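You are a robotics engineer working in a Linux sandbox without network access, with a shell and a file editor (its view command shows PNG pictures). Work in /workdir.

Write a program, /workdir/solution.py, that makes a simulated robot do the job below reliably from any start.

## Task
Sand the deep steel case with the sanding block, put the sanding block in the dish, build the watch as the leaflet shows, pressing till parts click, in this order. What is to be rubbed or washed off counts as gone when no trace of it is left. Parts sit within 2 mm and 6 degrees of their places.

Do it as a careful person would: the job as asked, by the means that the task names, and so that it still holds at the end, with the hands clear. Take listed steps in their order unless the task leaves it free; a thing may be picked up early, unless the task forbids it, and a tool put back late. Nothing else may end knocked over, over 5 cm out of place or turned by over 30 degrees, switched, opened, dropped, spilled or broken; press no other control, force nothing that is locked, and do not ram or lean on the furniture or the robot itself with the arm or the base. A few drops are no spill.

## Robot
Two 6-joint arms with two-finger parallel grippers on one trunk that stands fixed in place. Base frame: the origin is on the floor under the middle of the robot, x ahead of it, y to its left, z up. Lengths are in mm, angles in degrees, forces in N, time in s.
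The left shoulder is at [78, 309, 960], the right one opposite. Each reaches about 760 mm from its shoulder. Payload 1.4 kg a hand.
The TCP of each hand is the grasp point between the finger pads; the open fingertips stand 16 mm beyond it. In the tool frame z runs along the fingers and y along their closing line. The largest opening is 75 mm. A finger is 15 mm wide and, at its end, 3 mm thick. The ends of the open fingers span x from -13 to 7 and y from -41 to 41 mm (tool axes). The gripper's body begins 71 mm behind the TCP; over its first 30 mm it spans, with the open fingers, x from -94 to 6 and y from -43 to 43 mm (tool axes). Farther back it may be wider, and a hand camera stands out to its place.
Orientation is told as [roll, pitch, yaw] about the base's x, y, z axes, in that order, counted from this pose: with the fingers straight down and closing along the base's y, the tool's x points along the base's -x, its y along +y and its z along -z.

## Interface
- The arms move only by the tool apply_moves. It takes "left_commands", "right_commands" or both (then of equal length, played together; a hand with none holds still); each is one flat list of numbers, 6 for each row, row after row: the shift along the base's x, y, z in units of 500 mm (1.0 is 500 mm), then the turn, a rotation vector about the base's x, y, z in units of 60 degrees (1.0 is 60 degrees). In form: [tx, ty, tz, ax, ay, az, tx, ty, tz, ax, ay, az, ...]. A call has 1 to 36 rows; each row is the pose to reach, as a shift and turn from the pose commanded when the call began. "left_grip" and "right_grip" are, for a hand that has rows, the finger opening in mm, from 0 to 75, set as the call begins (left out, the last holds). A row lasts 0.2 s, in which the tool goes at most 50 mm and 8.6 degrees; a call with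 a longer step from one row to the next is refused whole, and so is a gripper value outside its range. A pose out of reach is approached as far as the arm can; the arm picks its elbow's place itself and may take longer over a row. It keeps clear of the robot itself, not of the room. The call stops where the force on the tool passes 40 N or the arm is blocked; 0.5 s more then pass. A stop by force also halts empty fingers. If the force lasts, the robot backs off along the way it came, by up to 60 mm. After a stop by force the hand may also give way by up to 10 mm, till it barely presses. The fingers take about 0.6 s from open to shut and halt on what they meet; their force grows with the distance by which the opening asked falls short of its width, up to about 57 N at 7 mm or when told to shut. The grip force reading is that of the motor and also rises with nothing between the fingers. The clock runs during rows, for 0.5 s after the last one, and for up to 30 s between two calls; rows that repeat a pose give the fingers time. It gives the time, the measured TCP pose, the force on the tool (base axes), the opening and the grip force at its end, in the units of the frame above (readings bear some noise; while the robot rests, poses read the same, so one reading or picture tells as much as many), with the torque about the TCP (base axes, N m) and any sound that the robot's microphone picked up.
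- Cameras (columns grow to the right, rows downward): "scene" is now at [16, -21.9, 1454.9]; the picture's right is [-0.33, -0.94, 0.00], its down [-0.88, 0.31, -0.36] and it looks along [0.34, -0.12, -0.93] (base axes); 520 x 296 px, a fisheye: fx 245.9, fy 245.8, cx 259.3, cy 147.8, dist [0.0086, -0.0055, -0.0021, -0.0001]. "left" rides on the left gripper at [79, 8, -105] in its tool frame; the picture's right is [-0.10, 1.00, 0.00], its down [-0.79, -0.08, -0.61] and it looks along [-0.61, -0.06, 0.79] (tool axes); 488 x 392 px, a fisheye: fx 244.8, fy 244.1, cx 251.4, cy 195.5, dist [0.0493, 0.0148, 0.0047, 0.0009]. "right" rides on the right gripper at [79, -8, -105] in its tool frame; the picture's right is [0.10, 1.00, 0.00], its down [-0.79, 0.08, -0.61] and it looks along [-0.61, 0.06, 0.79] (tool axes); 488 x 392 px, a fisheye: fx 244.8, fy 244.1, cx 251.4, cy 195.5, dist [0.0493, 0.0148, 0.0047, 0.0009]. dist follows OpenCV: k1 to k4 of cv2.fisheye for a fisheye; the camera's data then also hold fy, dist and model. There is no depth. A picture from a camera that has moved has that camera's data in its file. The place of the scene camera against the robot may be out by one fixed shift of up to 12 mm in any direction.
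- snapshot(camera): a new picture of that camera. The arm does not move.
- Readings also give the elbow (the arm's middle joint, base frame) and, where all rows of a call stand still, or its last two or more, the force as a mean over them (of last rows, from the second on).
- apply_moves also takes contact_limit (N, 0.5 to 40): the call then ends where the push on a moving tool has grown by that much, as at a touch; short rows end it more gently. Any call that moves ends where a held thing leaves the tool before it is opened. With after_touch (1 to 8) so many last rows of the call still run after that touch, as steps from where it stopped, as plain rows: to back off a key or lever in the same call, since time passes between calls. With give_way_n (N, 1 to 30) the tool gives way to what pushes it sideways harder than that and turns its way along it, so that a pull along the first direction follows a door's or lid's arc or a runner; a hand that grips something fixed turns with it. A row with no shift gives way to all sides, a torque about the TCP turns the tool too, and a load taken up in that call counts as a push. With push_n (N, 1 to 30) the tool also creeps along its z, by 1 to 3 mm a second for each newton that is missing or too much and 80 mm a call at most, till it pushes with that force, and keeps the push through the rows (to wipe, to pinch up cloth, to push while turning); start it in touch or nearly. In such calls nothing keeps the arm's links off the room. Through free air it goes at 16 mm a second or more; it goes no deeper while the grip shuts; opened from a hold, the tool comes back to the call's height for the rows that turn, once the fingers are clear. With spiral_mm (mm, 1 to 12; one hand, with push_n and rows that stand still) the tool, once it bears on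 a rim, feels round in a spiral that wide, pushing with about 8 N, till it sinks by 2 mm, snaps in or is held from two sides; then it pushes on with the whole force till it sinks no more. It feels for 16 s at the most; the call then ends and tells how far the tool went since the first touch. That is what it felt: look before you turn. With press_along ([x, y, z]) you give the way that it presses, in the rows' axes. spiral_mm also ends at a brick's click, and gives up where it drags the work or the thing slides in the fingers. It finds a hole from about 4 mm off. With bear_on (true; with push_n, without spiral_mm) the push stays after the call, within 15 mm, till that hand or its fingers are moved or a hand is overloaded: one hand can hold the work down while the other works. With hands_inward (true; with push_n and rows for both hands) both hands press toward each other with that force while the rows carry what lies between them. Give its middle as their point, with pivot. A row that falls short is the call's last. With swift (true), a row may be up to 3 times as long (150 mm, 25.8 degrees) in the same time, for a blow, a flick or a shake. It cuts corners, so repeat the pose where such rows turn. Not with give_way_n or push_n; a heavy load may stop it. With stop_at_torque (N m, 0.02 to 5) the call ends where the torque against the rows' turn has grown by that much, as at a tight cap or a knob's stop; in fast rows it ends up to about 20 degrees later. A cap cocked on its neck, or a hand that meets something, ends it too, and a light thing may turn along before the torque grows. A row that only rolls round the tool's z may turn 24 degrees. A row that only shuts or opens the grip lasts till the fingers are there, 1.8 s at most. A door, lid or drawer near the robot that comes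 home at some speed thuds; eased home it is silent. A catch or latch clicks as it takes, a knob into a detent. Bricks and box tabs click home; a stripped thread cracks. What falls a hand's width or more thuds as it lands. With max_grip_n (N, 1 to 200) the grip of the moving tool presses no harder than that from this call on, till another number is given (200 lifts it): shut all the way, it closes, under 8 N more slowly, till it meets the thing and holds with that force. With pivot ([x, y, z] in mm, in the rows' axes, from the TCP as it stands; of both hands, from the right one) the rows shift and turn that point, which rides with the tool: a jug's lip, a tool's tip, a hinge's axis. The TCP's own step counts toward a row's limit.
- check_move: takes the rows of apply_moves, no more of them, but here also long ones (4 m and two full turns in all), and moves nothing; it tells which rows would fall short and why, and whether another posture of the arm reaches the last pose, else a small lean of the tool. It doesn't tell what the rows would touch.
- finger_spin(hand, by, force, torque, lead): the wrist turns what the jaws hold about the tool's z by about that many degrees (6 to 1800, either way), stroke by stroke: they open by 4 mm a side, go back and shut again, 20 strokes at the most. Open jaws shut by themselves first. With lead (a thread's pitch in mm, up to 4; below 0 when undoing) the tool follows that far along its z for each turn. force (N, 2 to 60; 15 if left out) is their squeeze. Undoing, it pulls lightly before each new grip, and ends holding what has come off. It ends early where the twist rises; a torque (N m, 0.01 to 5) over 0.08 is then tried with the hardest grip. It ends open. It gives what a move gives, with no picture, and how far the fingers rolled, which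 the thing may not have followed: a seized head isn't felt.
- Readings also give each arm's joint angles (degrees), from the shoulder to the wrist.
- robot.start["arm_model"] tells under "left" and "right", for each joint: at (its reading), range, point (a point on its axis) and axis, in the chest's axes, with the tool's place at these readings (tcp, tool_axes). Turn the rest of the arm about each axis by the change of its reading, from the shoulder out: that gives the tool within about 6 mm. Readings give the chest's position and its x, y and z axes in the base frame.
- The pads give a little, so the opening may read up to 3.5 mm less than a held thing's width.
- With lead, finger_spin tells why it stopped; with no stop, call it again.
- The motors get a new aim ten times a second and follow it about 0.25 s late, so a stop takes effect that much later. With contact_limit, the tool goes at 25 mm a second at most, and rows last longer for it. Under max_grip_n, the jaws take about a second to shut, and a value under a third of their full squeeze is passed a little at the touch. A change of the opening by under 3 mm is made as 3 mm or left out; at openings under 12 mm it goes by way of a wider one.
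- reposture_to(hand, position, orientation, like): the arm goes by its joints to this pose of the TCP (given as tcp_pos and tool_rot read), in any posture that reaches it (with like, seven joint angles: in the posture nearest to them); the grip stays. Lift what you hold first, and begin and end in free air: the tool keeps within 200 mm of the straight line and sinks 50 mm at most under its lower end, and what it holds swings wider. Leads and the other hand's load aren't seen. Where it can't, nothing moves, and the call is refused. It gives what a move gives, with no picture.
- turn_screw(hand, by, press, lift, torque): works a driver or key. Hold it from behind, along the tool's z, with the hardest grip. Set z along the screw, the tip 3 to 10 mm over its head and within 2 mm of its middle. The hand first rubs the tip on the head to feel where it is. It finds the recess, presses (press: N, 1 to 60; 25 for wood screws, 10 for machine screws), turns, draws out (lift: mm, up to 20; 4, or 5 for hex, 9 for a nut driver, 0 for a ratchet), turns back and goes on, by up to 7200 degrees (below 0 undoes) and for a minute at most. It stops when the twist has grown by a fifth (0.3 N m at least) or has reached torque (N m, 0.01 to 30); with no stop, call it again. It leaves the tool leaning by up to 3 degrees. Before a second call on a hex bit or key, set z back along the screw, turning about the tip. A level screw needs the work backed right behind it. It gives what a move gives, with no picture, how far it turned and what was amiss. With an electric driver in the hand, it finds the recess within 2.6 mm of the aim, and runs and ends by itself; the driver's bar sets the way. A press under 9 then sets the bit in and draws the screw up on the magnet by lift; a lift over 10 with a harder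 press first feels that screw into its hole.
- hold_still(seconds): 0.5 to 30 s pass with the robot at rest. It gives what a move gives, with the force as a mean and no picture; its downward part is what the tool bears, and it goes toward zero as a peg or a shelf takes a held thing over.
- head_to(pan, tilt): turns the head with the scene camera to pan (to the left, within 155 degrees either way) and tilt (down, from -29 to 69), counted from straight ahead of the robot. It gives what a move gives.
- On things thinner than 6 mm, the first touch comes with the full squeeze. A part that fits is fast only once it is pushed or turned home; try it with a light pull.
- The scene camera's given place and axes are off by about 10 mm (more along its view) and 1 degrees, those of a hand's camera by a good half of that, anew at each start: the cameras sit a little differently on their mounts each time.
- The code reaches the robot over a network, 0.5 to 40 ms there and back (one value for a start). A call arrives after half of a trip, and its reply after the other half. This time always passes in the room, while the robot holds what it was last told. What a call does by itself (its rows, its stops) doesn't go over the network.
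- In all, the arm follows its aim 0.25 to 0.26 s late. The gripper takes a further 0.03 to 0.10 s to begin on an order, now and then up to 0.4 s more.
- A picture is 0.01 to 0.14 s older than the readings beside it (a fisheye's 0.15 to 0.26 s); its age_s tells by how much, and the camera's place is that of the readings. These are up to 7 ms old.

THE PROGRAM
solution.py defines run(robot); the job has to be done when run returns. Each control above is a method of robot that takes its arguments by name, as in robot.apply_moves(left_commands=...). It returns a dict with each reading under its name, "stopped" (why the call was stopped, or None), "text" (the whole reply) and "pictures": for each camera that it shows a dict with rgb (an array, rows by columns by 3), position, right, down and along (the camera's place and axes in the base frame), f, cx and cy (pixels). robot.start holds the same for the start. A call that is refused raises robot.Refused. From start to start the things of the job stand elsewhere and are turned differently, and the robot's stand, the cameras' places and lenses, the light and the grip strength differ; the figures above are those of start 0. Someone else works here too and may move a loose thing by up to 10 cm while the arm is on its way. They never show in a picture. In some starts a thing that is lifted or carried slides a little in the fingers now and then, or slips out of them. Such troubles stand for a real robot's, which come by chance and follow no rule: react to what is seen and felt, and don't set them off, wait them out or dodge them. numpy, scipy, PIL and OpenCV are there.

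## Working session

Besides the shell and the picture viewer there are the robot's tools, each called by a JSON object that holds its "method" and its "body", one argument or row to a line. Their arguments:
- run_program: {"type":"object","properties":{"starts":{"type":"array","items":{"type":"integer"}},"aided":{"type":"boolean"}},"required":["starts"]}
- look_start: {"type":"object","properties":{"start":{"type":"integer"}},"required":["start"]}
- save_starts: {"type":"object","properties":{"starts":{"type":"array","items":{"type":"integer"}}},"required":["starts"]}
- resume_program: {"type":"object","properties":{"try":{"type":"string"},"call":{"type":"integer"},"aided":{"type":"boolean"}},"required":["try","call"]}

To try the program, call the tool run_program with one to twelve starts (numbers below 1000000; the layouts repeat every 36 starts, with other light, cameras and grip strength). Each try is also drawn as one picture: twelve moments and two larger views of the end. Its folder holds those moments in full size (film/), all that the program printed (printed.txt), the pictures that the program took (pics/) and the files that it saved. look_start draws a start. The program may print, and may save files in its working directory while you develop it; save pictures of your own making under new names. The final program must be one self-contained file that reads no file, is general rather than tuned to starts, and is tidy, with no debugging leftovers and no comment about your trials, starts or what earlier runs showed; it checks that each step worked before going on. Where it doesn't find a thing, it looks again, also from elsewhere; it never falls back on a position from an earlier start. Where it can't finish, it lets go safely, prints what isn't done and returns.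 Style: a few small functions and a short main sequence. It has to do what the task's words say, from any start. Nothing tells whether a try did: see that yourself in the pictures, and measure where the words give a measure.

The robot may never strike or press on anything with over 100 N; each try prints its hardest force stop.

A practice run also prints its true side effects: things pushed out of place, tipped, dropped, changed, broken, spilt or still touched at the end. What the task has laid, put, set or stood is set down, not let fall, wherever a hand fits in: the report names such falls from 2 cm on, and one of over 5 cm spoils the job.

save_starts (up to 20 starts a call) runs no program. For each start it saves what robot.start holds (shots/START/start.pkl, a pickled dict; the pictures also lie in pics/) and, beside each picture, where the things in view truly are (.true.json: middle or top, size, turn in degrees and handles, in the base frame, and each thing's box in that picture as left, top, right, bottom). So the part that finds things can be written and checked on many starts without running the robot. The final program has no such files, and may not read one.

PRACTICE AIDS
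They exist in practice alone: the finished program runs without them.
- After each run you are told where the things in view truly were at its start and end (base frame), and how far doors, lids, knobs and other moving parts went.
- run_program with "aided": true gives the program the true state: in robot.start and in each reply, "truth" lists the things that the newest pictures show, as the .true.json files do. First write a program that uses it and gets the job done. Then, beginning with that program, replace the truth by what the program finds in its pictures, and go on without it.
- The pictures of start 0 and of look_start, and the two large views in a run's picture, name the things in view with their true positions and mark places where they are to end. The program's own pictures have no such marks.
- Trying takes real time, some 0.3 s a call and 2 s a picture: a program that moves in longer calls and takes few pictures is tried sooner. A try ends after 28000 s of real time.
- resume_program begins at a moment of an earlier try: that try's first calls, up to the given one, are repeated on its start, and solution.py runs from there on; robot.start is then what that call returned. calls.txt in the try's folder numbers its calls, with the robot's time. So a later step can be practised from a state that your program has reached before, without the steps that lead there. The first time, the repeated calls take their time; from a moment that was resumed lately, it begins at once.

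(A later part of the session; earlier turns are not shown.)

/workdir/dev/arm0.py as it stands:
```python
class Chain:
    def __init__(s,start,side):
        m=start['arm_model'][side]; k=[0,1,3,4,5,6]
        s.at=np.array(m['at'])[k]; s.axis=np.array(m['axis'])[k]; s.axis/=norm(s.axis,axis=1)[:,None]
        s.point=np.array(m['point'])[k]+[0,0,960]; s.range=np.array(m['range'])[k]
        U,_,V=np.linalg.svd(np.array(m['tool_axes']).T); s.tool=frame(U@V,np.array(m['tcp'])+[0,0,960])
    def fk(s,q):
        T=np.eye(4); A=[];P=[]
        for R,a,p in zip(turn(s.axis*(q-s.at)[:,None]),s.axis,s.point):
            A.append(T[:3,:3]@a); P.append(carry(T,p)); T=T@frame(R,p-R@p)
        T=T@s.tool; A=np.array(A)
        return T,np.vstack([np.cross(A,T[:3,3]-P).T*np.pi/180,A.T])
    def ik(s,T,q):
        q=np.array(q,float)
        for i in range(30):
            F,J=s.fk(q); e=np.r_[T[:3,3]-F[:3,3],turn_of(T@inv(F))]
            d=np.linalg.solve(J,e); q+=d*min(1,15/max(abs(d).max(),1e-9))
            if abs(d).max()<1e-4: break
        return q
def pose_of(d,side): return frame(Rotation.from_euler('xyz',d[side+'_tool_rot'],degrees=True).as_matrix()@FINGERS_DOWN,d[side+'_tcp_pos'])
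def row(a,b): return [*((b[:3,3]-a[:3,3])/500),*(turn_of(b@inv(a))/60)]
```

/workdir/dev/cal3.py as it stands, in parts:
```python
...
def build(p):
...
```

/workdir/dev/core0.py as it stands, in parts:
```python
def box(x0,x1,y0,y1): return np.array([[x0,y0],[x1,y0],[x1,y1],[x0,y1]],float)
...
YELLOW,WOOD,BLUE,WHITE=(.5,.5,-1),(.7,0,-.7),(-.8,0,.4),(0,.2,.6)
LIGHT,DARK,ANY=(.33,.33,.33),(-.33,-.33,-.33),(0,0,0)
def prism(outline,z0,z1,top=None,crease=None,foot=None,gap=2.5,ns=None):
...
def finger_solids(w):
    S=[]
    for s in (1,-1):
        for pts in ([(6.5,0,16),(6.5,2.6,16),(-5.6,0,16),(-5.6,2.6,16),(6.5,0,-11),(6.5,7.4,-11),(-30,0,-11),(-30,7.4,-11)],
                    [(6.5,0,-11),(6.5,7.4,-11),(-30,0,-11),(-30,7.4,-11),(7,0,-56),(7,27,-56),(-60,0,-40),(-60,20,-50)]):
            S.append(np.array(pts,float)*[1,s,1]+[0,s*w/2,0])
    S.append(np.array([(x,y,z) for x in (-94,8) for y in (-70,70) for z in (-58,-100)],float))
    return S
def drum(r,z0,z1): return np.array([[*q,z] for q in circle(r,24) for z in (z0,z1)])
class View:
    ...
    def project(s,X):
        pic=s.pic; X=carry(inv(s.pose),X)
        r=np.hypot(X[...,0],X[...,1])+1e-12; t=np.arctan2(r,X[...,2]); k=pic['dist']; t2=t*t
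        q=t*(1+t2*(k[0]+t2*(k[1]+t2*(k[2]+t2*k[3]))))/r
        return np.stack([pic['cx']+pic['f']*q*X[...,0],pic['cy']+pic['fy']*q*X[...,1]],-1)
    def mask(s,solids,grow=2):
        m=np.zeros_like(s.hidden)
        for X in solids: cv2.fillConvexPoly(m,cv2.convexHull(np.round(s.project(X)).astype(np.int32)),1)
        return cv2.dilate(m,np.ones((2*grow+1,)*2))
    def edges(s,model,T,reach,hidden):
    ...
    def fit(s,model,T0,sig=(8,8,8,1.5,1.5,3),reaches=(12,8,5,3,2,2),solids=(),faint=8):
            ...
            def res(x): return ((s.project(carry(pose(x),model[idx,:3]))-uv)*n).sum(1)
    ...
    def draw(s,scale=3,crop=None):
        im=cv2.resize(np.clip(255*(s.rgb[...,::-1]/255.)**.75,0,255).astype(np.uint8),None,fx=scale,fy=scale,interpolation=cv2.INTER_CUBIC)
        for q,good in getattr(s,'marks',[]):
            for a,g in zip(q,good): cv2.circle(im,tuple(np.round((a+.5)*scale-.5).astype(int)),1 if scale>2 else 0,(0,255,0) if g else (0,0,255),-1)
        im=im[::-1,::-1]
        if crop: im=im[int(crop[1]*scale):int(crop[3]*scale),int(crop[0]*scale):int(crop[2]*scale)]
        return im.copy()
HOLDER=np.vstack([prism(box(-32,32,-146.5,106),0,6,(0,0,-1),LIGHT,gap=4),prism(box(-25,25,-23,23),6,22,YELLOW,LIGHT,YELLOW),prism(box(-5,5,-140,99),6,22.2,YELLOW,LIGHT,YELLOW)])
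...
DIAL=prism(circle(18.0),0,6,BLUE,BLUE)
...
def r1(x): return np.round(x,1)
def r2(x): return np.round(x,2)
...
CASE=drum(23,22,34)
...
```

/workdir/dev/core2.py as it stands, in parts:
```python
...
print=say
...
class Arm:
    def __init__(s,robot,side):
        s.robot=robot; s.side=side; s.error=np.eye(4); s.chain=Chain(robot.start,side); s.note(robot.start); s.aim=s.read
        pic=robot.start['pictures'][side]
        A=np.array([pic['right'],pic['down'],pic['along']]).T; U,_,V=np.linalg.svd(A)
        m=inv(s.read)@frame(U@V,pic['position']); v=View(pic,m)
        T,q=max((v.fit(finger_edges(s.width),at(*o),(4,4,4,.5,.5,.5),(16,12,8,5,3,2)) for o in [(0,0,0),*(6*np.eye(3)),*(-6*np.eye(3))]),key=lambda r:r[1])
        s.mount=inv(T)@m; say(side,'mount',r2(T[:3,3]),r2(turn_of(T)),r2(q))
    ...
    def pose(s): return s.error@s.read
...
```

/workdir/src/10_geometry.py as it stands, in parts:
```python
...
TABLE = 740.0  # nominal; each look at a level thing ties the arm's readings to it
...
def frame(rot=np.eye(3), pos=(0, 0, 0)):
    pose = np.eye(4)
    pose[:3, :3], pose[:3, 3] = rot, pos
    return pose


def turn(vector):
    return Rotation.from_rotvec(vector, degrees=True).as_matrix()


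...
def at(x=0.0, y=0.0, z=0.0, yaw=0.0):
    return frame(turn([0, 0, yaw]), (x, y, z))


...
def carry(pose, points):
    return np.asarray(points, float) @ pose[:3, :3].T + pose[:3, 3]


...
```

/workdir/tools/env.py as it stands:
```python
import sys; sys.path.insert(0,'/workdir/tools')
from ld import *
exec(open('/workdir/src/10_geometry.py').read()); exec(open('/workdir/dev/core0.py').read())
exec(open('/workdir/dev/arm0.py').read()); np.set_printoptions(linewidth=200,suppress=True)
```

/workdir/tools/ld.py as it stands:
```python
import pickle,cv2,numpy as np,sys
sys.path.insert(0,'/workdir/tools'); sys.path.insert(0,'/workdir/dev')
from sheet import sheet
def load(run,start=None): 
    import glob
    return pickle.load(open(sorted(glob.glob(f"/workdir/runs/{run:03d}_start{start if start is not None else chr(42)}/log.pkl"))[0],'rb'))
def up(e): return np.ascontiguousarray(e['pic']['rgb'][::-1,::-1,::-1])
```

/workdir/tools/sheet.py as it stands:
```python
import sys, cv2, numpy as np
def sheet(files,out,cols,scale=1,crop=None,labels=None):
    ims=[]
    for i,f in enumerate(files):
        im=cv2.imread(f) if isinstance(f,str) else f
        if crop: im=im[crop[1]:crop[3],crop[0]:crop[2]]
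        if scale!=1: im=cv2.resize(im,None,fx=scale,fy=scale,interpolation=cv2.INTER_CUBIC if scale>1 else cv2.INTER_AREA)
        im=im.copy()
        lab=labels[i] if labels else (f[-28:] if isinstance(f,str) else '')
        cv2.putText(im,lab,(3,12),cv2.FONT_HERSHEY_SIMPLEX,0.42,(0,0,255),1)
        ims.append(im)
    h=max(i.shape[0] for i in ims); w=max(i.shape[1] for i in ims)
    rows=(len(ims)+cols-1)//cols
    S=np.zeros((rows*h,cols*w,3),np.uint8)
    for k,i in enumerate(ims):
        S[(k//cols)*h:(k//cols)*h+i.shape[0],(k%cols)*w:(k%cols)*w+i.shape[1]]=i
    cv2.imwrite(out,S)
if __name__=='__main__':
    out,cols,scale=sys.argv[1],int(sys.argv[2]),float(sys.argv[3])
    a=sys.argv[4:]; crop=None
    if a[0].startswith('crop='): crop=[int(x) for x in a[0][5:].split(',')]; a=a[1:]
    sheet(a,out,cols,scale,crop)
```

View /workdir/v/a.png

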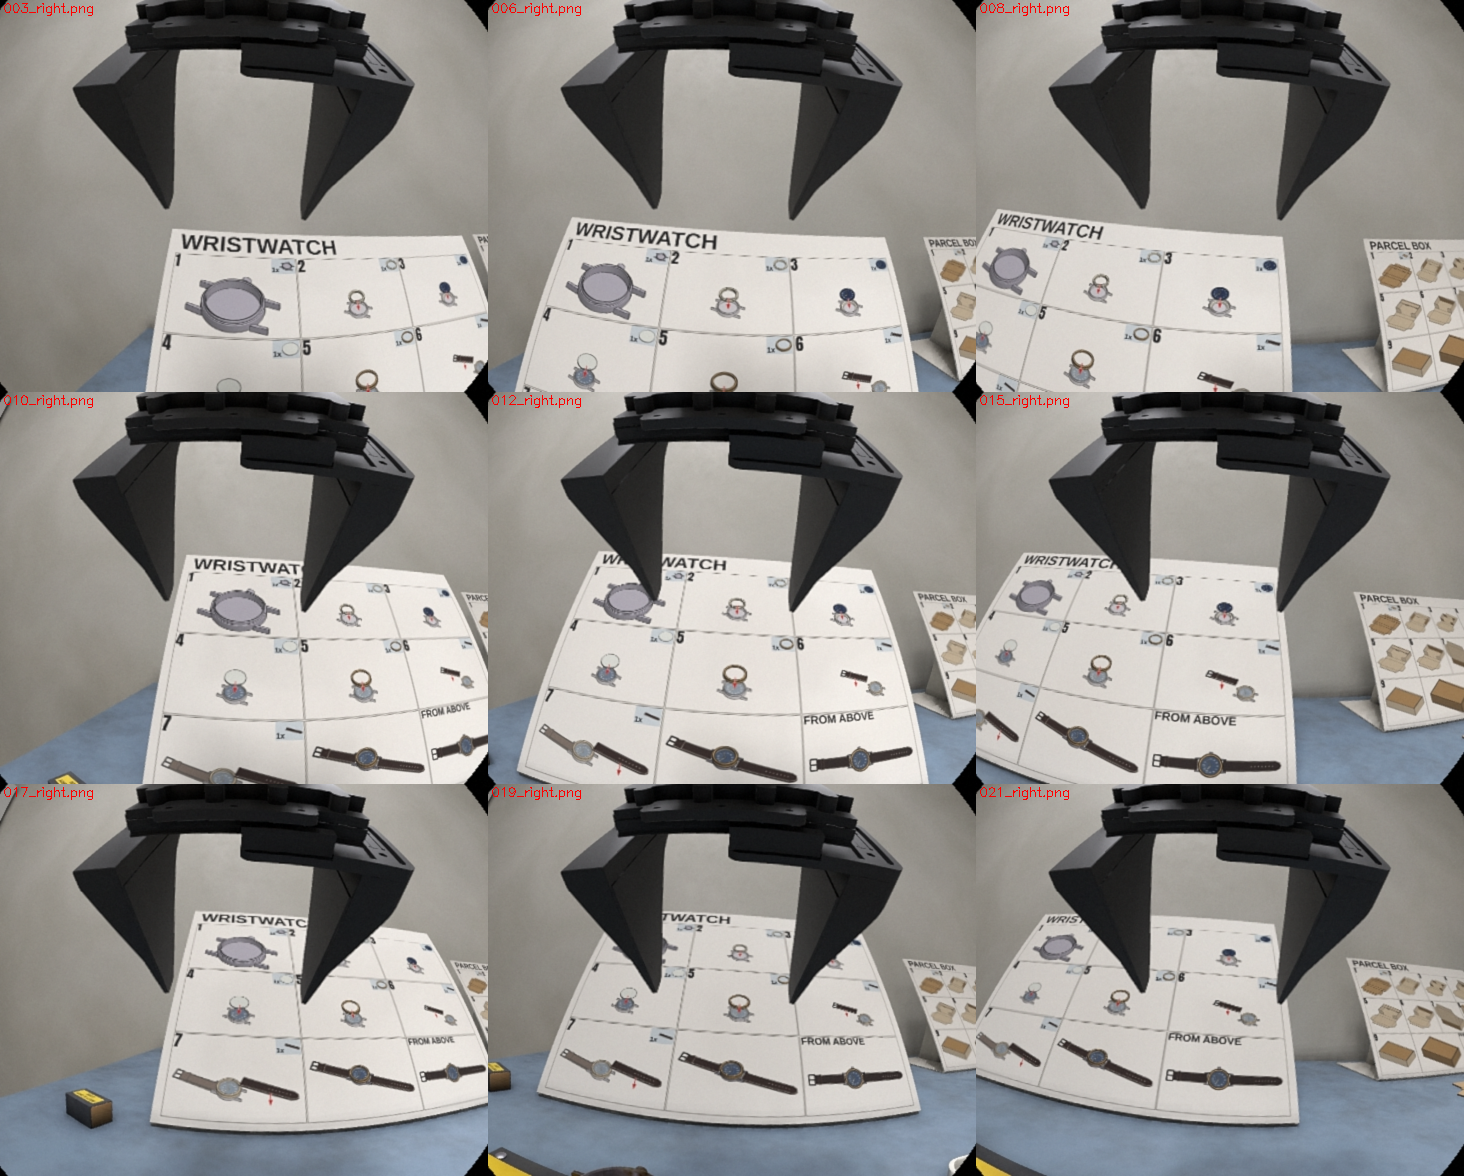

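```bash
cd /workdir; cat > /tmp/a.py <<'EOF'
exec(open('/workdir/tools/env.py').read())
def view(e):
    v=View(e['pic'],e['error']@e['read']@e['mount']); v.hidden=v.mask([carry(e['error']@e['read'],S) for S in finger_solids(e['width'])]); return v
holder=at(472,100,TABLE); board=at(374,285,TABLE,-120)
for s in (24,60,96,132):
    L=load(14,s)
    for i,e in enumerate(L):
        if 14<=i<28 and e['tag'] in ('h0','h1','low','free','above','h2','after'):
            v=view(e); t=e['truth']['dial movement']
            p=np.array([*t['centre'][:2],t['foot_top_z'][0]])
            keep=v.hidden.copy(); v.hidden|=v.mask([carry(at(*p)@at(2,0,0),drum(21,0,7))])
            T,q=v.fit(HOLDER,holder,solids=[CASE],reaches=(10,6,3,2,2)); v.pose=holder@inv(T)@v.pose; v.hidden=keep
            Q,q2=v.fit(DIAL,at(*p)@at(2,0,1),sig=(4,4,4,2,2,.1),reaches=(8,5,3,2,2))
            d=Q[:3,3]-p-[2.5,0,0]; los=Q[:3,3]-v.pose[:3,3]; los/=norm(los)
            print(s,i,e['tag'],r2(q),r2(q2),'est-true',r1(d),'along',r1(d@los),'los',r2(los),t['centre'],t['foot_top_z'])
EOF
python /tmp/a.py
```

```text
24 19 h0 0.91 1.0 est-true [-1.  -1.4  2.7] along -3.1 los [ 0.53  0.38 -0.76] [473.0, 101.0, 801.0] [798.0, 805.0]
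24 20 h1 0.8 1.0 est-true [-1.1 -1.2  2.7] along -3.1 los [ 0.52  0.39 -0.76] [471.0, 102.0, 784.0] [780.0, 787.0]
24 21 low 0.78 0.97 est-true [-1.2 -0.4  2. ] along -2.3 los [ 0.53  0.39 -0.75] [471.0, 99.0, 775.0] [772.0, 779.0]
24 22 free 0.78 0.49 est-true [ 0.2 -0.2  0.8] along -0.6 los [ 0.49  0.39 -0.78] [469.0, 101.0, 768.0] [764.0, 771.0]
24 23 above 0.84 0.78 est-true [-1.3 -1.   6.2] along -6.1 los [ 0.44  0.35 -0.83] [469.0, 101.0, 768.0] [764.0, 771.0]
24 24 h2 0.92 0.7 est-true [-1.2  1.2  5.8] along -5.5 los [ 0.55 -0.24 -0.8 ] [469.0, 101.0, 768.0] [764.0, 771.0]
24 27 after 0.9 0.5 est-true [-0.2 -0.9  2.2] along -1.7 los [ 0.54 -0.23 -0.81] [469.0, 101.0, 768.0] [764.0, 771.0]
60 19 h0 0.84 0.97 est-true [-1.6 -0.4  3. ] along -3.3 los [ 0.56  0.32 -0.76] [474.0, 99.0, 800.0] [796.0, 803.0]
60 20 h1 0.81 1.0 est-true [-1.3 -1.   2.1] along -2.6 los [ 0.56  0.32 -0.77] [472.0, 101.0, 784.0] [781.0, 788.0]
60 21 low 0.78 1.0 est-true [-1.3 -0.2  2.9] along -3.0 los [ 0.57  0.32 -0.76] [470.0, 99.0, 776.0] [772.0, 780.0]
60 22 free 0.74 0.58 est-true [-1.1 -0.4  2.2] along -2.4 los [ 0.55  0.31 -0.77] [471.0, 100.0, 768.0] [764.0, 771.0]
60 23 above 0.83 0.62 est-true [-1.2  0.1  1.4] along -1.7 los [ 0.49  0.27 -0.83] [471.0, 100.0, 768.0] [764.0, 771.0]
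60 24 h2 0.77 0.84 est-true [-1.   0.2  0.6] along -1.1 los [ 0.52 -0.3  -0.8 ] [471.0, 100.0, 768.0] [764.0, 771.0]
60 27 after 0.73 0.87 est-true [-1.2  0.1  0.6] along -1.2 los [ 0.52 -0.29 -0.81] [471.0, 100.0, 768.0] [764.0, 771.0]
96 19 h0 0.86 1.0 est-true [-2.  -1.2  3.4] along -4.1 los [ 0.56  0.36 -0.74] [473.0, 98.0, 800.0] [797.0, 804.0]
96 20 h1 0.85 1.0 est-true [-1.4 -1.3  3.8] along -4.1 los [ 0.56  0.36 -0.74] [471.0, 99.0, 783.0] [779.0, 786.0]
96 21 low 0.83 1.0 est-true [-1.3 -1.   3.1] along -3.4 los [ 0.56  0.36 -0.74] [472.0, 100.0, 775.0] [771.0, 779.0]
96 22 free 0.82 0.73 est-true [-2.3 -1.2  5.5] along -5.9 los [ 0.54  0.36 -0.77] [470.0, 100.0, 768.0] [765.0, 771.0]
96 23 above 0.86 0.75 est-true [-1.6 -0.4  5.6] along -5.5 los [ 0.46  0.31 -0.83] [470.0, 100.0, 768.0] [764.0, 771.0]
96 24 h2 0.9 0.79 est-true [-0.8 -0.1  0.9] along -1.1 los [ 0.52 -0.29 -0.81] [470.0, 100.0, 768.0] [764.0, 771.0]
96 27 after 0.92 0.77 est-true [-1.3  0.5  2.3] along -2.6 los [ 0.53 -0.28 -0.8 ] [470.0, 100.0, 768.0] [764.0, 771.0]
132 19 h0 0.73 1.0 est-true [-2.4 -0.6  3.4] along -4.1 los [ 0.52  0.39 -0.76] [474.0, 100.0, 802.0] [798.0, 805.0]
132 20 h1 0.8 1.0 est-true [-0.8 -0.5  3. ] along -2.9 los [ 0.51  0.39 -0.77] [471.0, 100.0, 784.0] [780.0, 788.0]
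132 21 low 0.79 0.82 est-true [-0.5 -0.7  2.3] along -2.3 los [ 0.52  0.39 -0.76] [473.0, 96.0, 773.0] [769.0, 777.0]
132 22 free 0.78 0.28 est-true [0.4 1.9 1.8] along -0.4 los [ 0.5   0.41 -0.77] [472.0, 99.0, 771.0] [762.0, 780.0]
132 23 above 0.9 0.44 est-true [0.3 1.2 1.1] along -0.4 los [ 0.43  0.35 -0.83] [472.0, 99.0, 771.0] [762.0, 780.0]
132 24 h2 0.91 0.62 est-true [ 1.  -0.3 -0. ] along 0.6 los [ 0.54 -0.23 -0.81] [472.0, 99.0, 771.0] [762.0, 780.0]
132 27 after 0.91 0.66 est-true [ 0.1 -0.5  0.4] along -0.2 los [ 0.54 -0.22 -0.81] [470.0, 101.0, 768.0] [764.0, 771.0]
```

```bash
cd /workdir; cat > dev/ba2.py <<'EOF'
exec(open('/workdir/tools/env.py').read())
def bundle(views,build,p0,sig,rounds=(5,3,2,2),show=True,faint=8):
    """views: View objects (pose = initial), build(p,view) -> (model in world, solids); p0, sig dicts"""
    keys=list(p0); x0=np.array([p0[k] for k in keys],float); x=x0.copy(); S=np.array([sig.get(k,2.) for k in keys]); I=np.eye(4)
    D=lambda x:dict(zip(keys,x))
    for reach in rounds:
        obs=[]
        for v in views:
            m,sol=build(D(x),v); obs.append(v.edges(m,I,reach,v.hidden|v.mask(sol,1)))
        for it in range(3):
            H=np.diag(S**-2.); g=(x-x0)/S**2; back=[]; cache={}
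            for v,(idx,uv,n,st) in zip(views,obs):
                key=getattr(v,'key',0)
                if key not in cache: cache[key]=(build(D(x),v)[0][:,:3],[build(D(x+.01*e),v)[0][:,:3] for e in np.eye(len(x))])
                P,Ps=cache[key]; res=lambda P:((v.project(P[idx])-uv)*n).sum(1); r=res(P)
                Jp=np.array([(res(Q)-r)/.01 for Q in Ps]).T; C=v.pose; Jc=[]
                for e in np.eye(6)*1e-3: v.pose=C@frame(turn(e[3:]),e[:3]); Jc.append((res(P)-r)/1e-3)
                v.pose=C; Jc=np.array(Jc).T; c=.2*reach; w=np.clip(st/faint,0,1)**2/(1+(r/c)**2)**2/.5**2
                A=Jc.T@(w[:,None]*Jc)+np.eye(6)*1e-2; B=Jc.T@(w[:,None]*Jp); a=Jc.T@(w*r); Ai=inv(A)
                H+=Jp.T@(w[:,None]*Jp)-B.T@Ai@B; g+=Jp.T@(w*r)-B.T@Ai@a; back.append((Ai,B,a)); v.r=r; v.marks=[(v.project(P[idx]),(abs(r)<.8)&(st>3))]
            dx=-np.linalg.solve(H,g); x+=dx
            for v,(Ai,B,a) in zip(views,back): e=-Ai@(a+B@dx); v.pose=v.pose@frame(turn(e[3:]),e[:3])
    if show: print('med res',r2(np.median(abs(np.concatenate([v.r for v in views])))),' '.join(f'{k}={a:.2f}({b:.2f})' for k,a,b in zip(keys,x,np.sqrt(np.diag(inv(H))))))
    return D(x)
def placed(m,T):
    m=m.copy(); m[:,:3]=carry(T,m[:,:3])
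    for i in (3,6,9,12): m[:,i:i+3]=m[:,i:i+3]@T[:3,:3].T
    return m
def view_of(e):
    if 'read' not in e or 'mount' not in e:
        p=e['pic']; U,_,V=np.linalg.svd(np.array([p['right'],p['down'],p['along']]).T); return View(p,frame(U@V,p['position']))
    v=View(e['pic'],e['error']@e['read']@e['mount']); v.hidden=v.mask([carry(e['error']@e['read'],S) for S in finger_solids(e['width'])],4); return v
EOF
python - <<'EOF'
import sys; sys.path.insert(0,'tools')
from ld import *
L=load(4); print(L[8].keys()); print([(i,e['tag']) for i,e in enumerate(L)][5:10]); print({k:v for k,v in L[8].items() if k not in('pic','truth','reply')})
EOF
python tools/show.py 14 4 1 - 0 1 5 6 11 13 14 19 20 25 28 34
```

```text
dict_keys(['tag', 'side', 'pic', 'truth', 'read'])
[(5, 'grip0'), (6, 'grip75'), (7, 'case'), (8, 'case'), (9, 'case')]
{'tag': 'case', 'side': 'left', 'read': {'stopped': None, 'clock': 37.9, 'left_tcp_pos': [489.3, 99.9, 811.5], 'left_tool_rot': [-0.3, -0.1, 0.2], 'left_wrist_force': [-2.4, 1.3, -0.1], 'left_mean force': [-2.52, 1.04, 0.07], 'left_moment': [-0.03, 0.05, 0.0], 'left_grip_width': 74.9, 'left_grasp_force': 0.1, 'left_joint angles': [22.8, 66.0, 0.0, 41.3, 72.5, 89.8, 23.1], 'left_elbow': [300.9, 199.1, 1067.1], 'right_tcp_pos': [301.9, -354.0, 980.6], 'right_tool_rot': [-0.2, -0.2, 0.0], 'right_wrist_force': [-0.8, 0.9, 0.4], 'right_mean force': [-0.7, 0.14, -0.37], 'right_moment': [-0.06, -0.04, -0.01], 'right_grip_width': 74.9, 'right_grasp_force': 0.0, 'right_joint angles': [-10.6, 3.8, 0.0, 100.4, 75.5, 90.2, -10.6], 'right_elbow': [97.1, -306.9, 1222.9], 'chest position': [0.1, -0.0, 960.2], 'chest axes': [[1.0, 0.0, 0.0], [0.0, 1.0, 0.0], [0.0, 0.0, 1.0]], 'head pan, tilt': [7.2, 68.8]}}
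```

View /workdir/v/a.png

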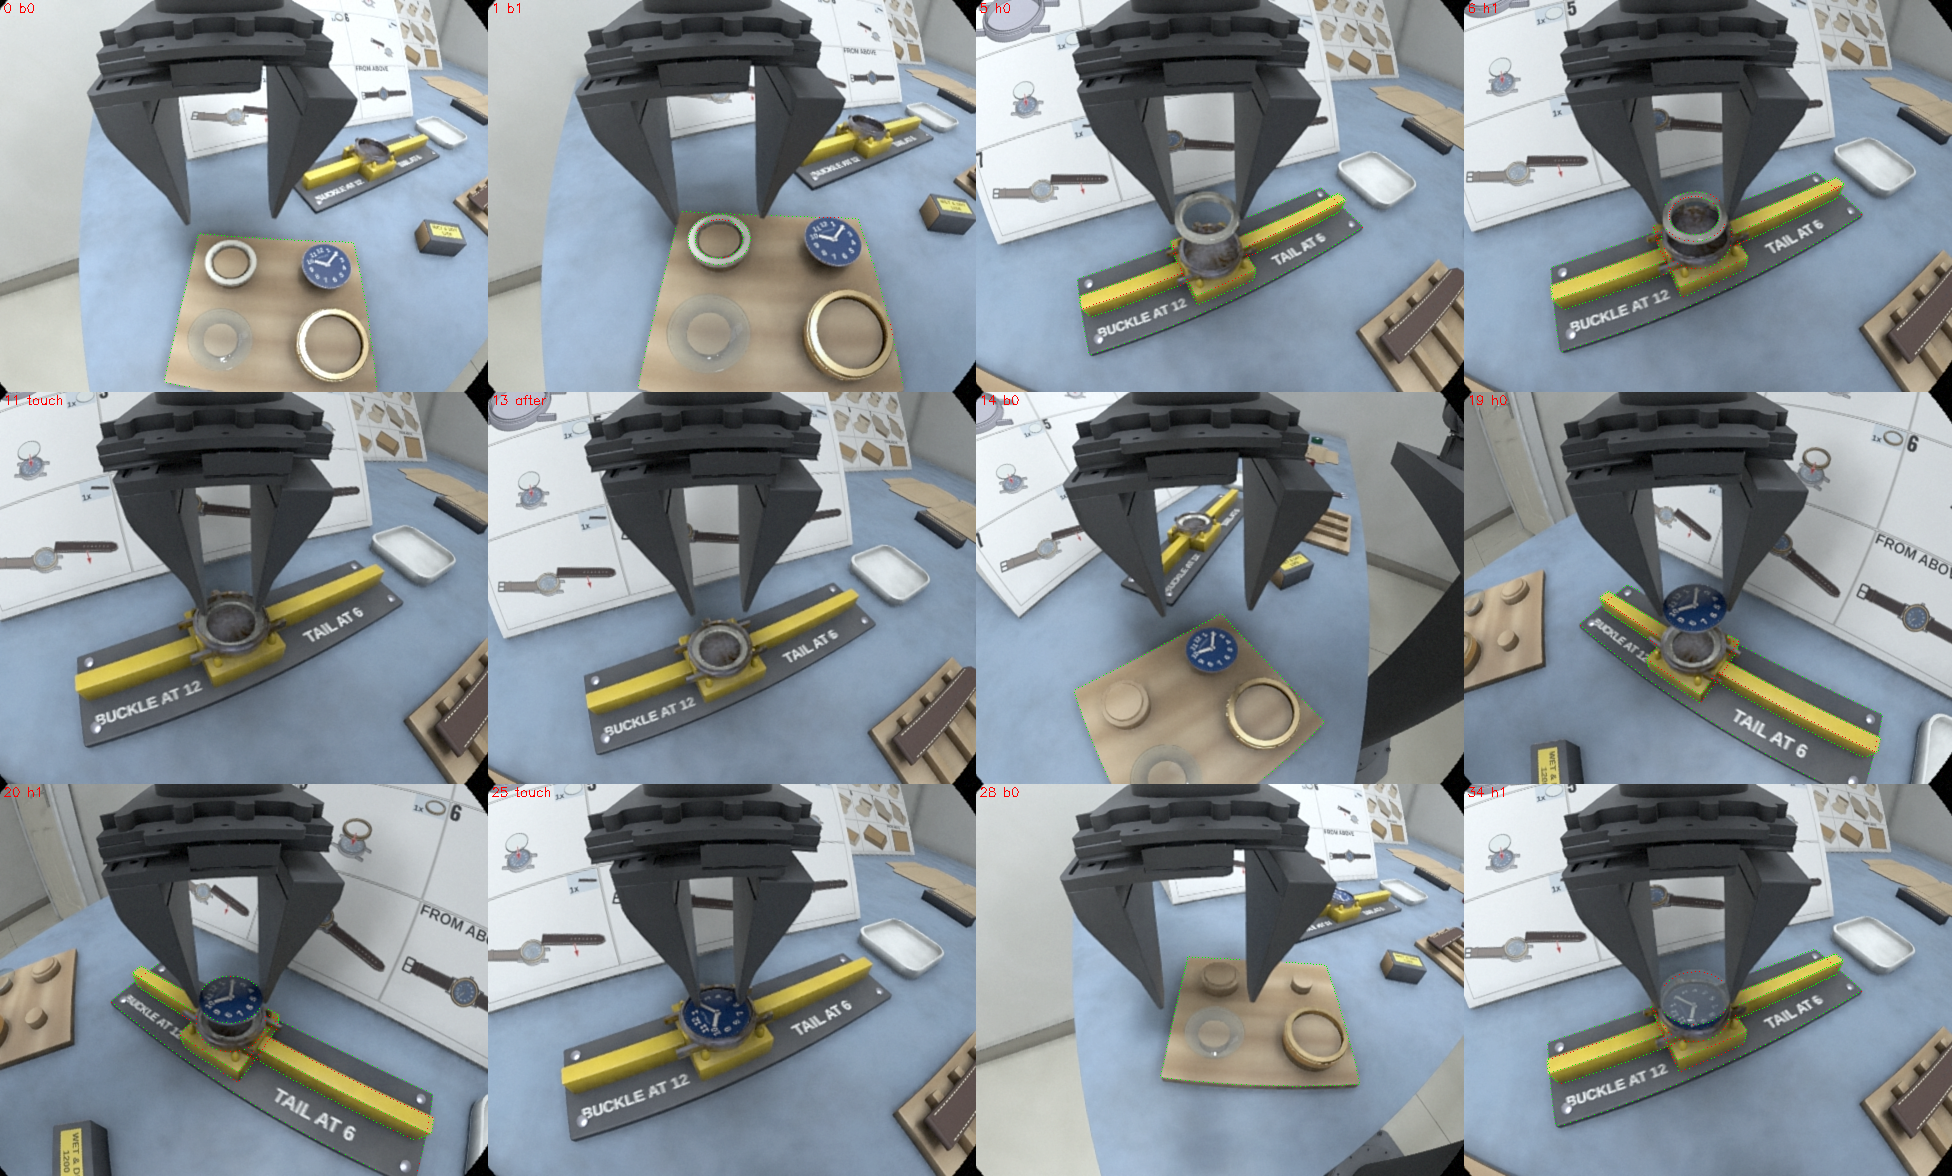

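```bash
cd /workdir; cat > dev/cal4.py <<'EOF'
exec(open('/workdir/dev/ba2.py').read())
def rbox(a,b,r,n=4):
    return np.array([(sx*(a-r)+r*np.cos(t),sy*(b-r)+r*np.sin(t)) for k,(sx,sy) in enumerate(((1,1),(-1,1),(-1,-1),(1,-1))) for t in (k+np.linspace(0,1,n+1))*np.pi/2])
p0=dict(hx=469.5,hy=100,hyaw=0,px0=-32,px1=32,py0=-146.5,py1=106,pz=6,bx=25,by=23,bz=22,rx=5,ry0=-140,ry1=99,rz=22.2,
        ox=374,oy=285.3,oyaw=-120,oa=67.5,ob=60,oz=7,dx=480,dy=-125,dyaw=-90,da=45,db=40,dr=16,dz=14,sx=325,sy=-25,syaw=-92,sa=60,sb=45,sz=8)
sig=dict(hx=.4,hy=.3,hyaw=.3,ox=.3,oy=.3,oyaw=.3,oa=.3,ob=.3,dx=.3,dy=.3,dyaw=.3,da=1,db=1,sx=.3,sy=.3,syaw=.3,sa=.3,sb=.3,bz=.1,dr=5,sz=4)
def build(p,v):
    H=at(p['hx'],p['hy'],TABLE,p['hyaw'])
    h=np.vstack([prism(box(p['px0'],p['px1'],p['py0'],p['py1']),0,p['pz'],(0,0,-1),LIGHT,ns=[16,60,16,60]),prism(box(-p['bx'],p['bx'],-p['by'],p['by']),p['pz'],p['bz'],YELLOW,LIGHT,YELLOW,ns=[18]*4),prism(box(-p['rx'],p['rx'],p['ry0'],p['ry1']),p['pz'],p['rz'],YELLOW,LIGHT,YELLOW,ns=[4,90,4,90])])
    b=prism(box(-p['oa'],p['oa'],-p['ob'],p['ob']),0,p['oz'],WOOD,LIGHT,WOOD,ns=[40]*4)
    d=prism(rbox(p['da'],p['db'],p['dr']),0,p['dz'],(.7,.2,-.3),ns=[2,2,2,2,20]*4)
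    s=prism(box(-p['sa'],p['sa'],-p['sb'],p['sb']),0,p['sz'],WOOD,None,WOOD,ns=[30]*4)
    return np.vstack([placed(h,H),placed(b,at(p['ox'],p['oy'],TABLE,p['oyaw'])),placed(d,at(p['dx'],p['dy'],TABLE,p['dyaw'])),placed(s,at(p['sx'],p['sy'],TABLE,p['syaw']))]),[carry(H,drum(24,22,36))]
views=[]; M,sol=build(p0,None)
E=[e for s in (24,60,96,132) for i,e in enumerate(load(14,s)) if i in (0,5,6,10,13,14,15,19,20,23,24,27,28,37,42)]
for e in load(4)[7:55]:
    if e['tag'] in('case','board','strap rest','dish','sanding block'):
        d=e['read']; v=view_of(e); v.hidden=v.mask([carry(pose_of(d,e['side']),S) for S in finger_solids(75)],14); E.append(v)
for e in E:
    v=e if isinstance(e,View) else view_of(e)
    if not isinstance(e,View) and e['tag'] not in('b0','b1'): v.pose=at(-2.5,0,0)@v.pose
    c=v.pose@at(0,0,150); c=at(*c[:3,3]); m=placed(M,inv(c))
    T,q=v.fit(m,c,sig=(8,8,8,2,2,2),reaches=(16,12,8,5,3,2),solids=[carry(inv(c),s) for s in sol]); v.pose=c@inv(T)@v.pose
    if q>.55: views.append(v)
print(len(views),len(E))
p=bundle(views,build,p0,sig,rounds=(4,3,2,2))
sheet([v.draw(1.3) for v in views[::12]][:6],'/workdir/v/a.png',3,1)
EOF
time python dev/cal4.py
```

```text
90 96
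med res 0.11 hx=470.34(0.17) hy=99.93(0.16) hyaw=0.07(0.05) px0=-32.17(0.03) px1=30.46(0.03) py0=-144.04(0.13) py1=104.49(0.10) pz=6.06(0.05) bx=24.81(0.03) by=22.71(0.03) bz=20.73(0.05) rx=5.38(0.01) ry0=-137.96(0.13) ry1=98.10(0.09) rz=20.86(0.05) ox=373.89(0.25) oy=286.19(0.24) oyaw=-119.83(0.05) oa=67.58(0.07) ob=60.00(0.06) oz=6.84(0.03) dx=479.72(0.23) dy=-124.95(0.23) dyaw=-89.78(0.09) da=44.75(0.09) db=39.40(0.06) dr=16.98(0.18) dz=14.59(0.10) sx=324.92(0.19) sy=-25.87(0.19) syaw=-92.26(0.05) sa=59.74(0.08) sb=44.75(0.05) sz=7.59(0.09)
real	0m26.027s
user	0m21.718s
sys	0m0.312s
```

```bash
cd /workdir; cat >> dev/cal4.py <<'EOF'
b0=build
def build(p,v): return b0(dict(p,px0=-p['px1']),v)
sig['bz']=2
p=bundle(views,build,dict(p0,**{k:p[k] for k in p if k[0] in 'pbr'}),sig,rounds=(2,2,2))
print([round(float(np.degrees(np.arctan2(v.pose[1,2],v.pose[0,2])))) for v in views])
sheet([views[i].draw(3.5,(100,170,400,330)) for i in (2,7,58,62,64,70)],'/workdir/v/a.png',2,1)
pickle.dump([(v.pic,v.pose,v.hidden) for v in views],open('/workdir/dev/views24.pkl','wb'))
EOF
time python dev/cal4.py
```

```text
90 96
med res 0.11 hx=470.34(0.17) hy=99.93(0.16) hyaw=0.07(0.05) px0=-32.17(0.03) px1=30.46(0.03) py0=-144.04(0.13) py1=104.49(0.10) pz=6.06(0.05) bx=24.81(0.03) by=22.71(0.03) bz=20.73(0.05) rx=5.38(0.01) ry0=-137.96(0.13) ry1=98.10(0.09) rz=20.86(0.05) ox=373.89(0.25) oy=286.19(0.24) oyaw=-119.83(0.05) oa=67.58(0.07) ob=60.00(0.06) oz=6.84(0.03) dx=479.72(0.23) dy=-124.95(0.23) dyaw=-89.78(0.09) da=44.75(0.09) db=39.40(0.06) dr=16.98(0.18) dz=14.59(0.10) sx=324.92(0.19) sy=-25.87(0.19) syaw=-92.26(0.05) sa=59.74(0.08) sb=44.75(0.05) sz=7.59(0.09)
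med res 0.14 hx=469.92(0.17) hy=99.76(0.16) hyaw=0.01(0.05) px0=-32.17(2.00) px1=31.51(0.03) py0=-144.31(0.13) py1=104.69(0.10) pz=4.63(0.05) bx=24.26(0.03) by=22.64(0.03) bz=19.44(0.06) rx=5.36(0.01) ry0=-137.46(0.13) ry1=97.78(0.09) rz=20.66(0.05) ox=373.82(0.25) oy=285.52(0.24) oyaw=-119.77(0.05) oa=67.62(0.07) ob=59.97(0.06) oz=6.53(0.04) dx=479.77(0.23) dy=-124.87(0.23) dyaw=-89.90(0.09) da=44.73(0.08) db=39.46(0.06) dr=17.23(0.18) dz=13.44(0.10) sx=325.16(0.19) sy=-25.11(0.19) syaw=-92.28(0.05) sa=59.91(0.08) sb=44.73(0.05) sz=6.48(0.09)
[-22, -25, -25, -25, -25, -64, -64, 34, 36, 34, -24, -25, -24, -24, -24, -21, -24, -24, -25, -24, -65, -63, 36, 36, 34, -24, -25, -24, -24, -24, -22, -25, -25, -24, -25, -65, -64, 35, 35, 34, -24, -25, -24, -25, -25, -22, -24, -24, -25, -25, -65, -64, 35, 35, 34, -24, -25, -24, -25, -24, -3, -2, -2, -47, -93, -124, -94, 42, 67, -1, -31, -2, -62, 28, -2, -3, -93, -92, -3, -2, -47, -93, 42, 86, 12, 71, -49, -1, 80, 60]
real	0m38.485s
user	0m34.390s
sys	0m0.394s
```

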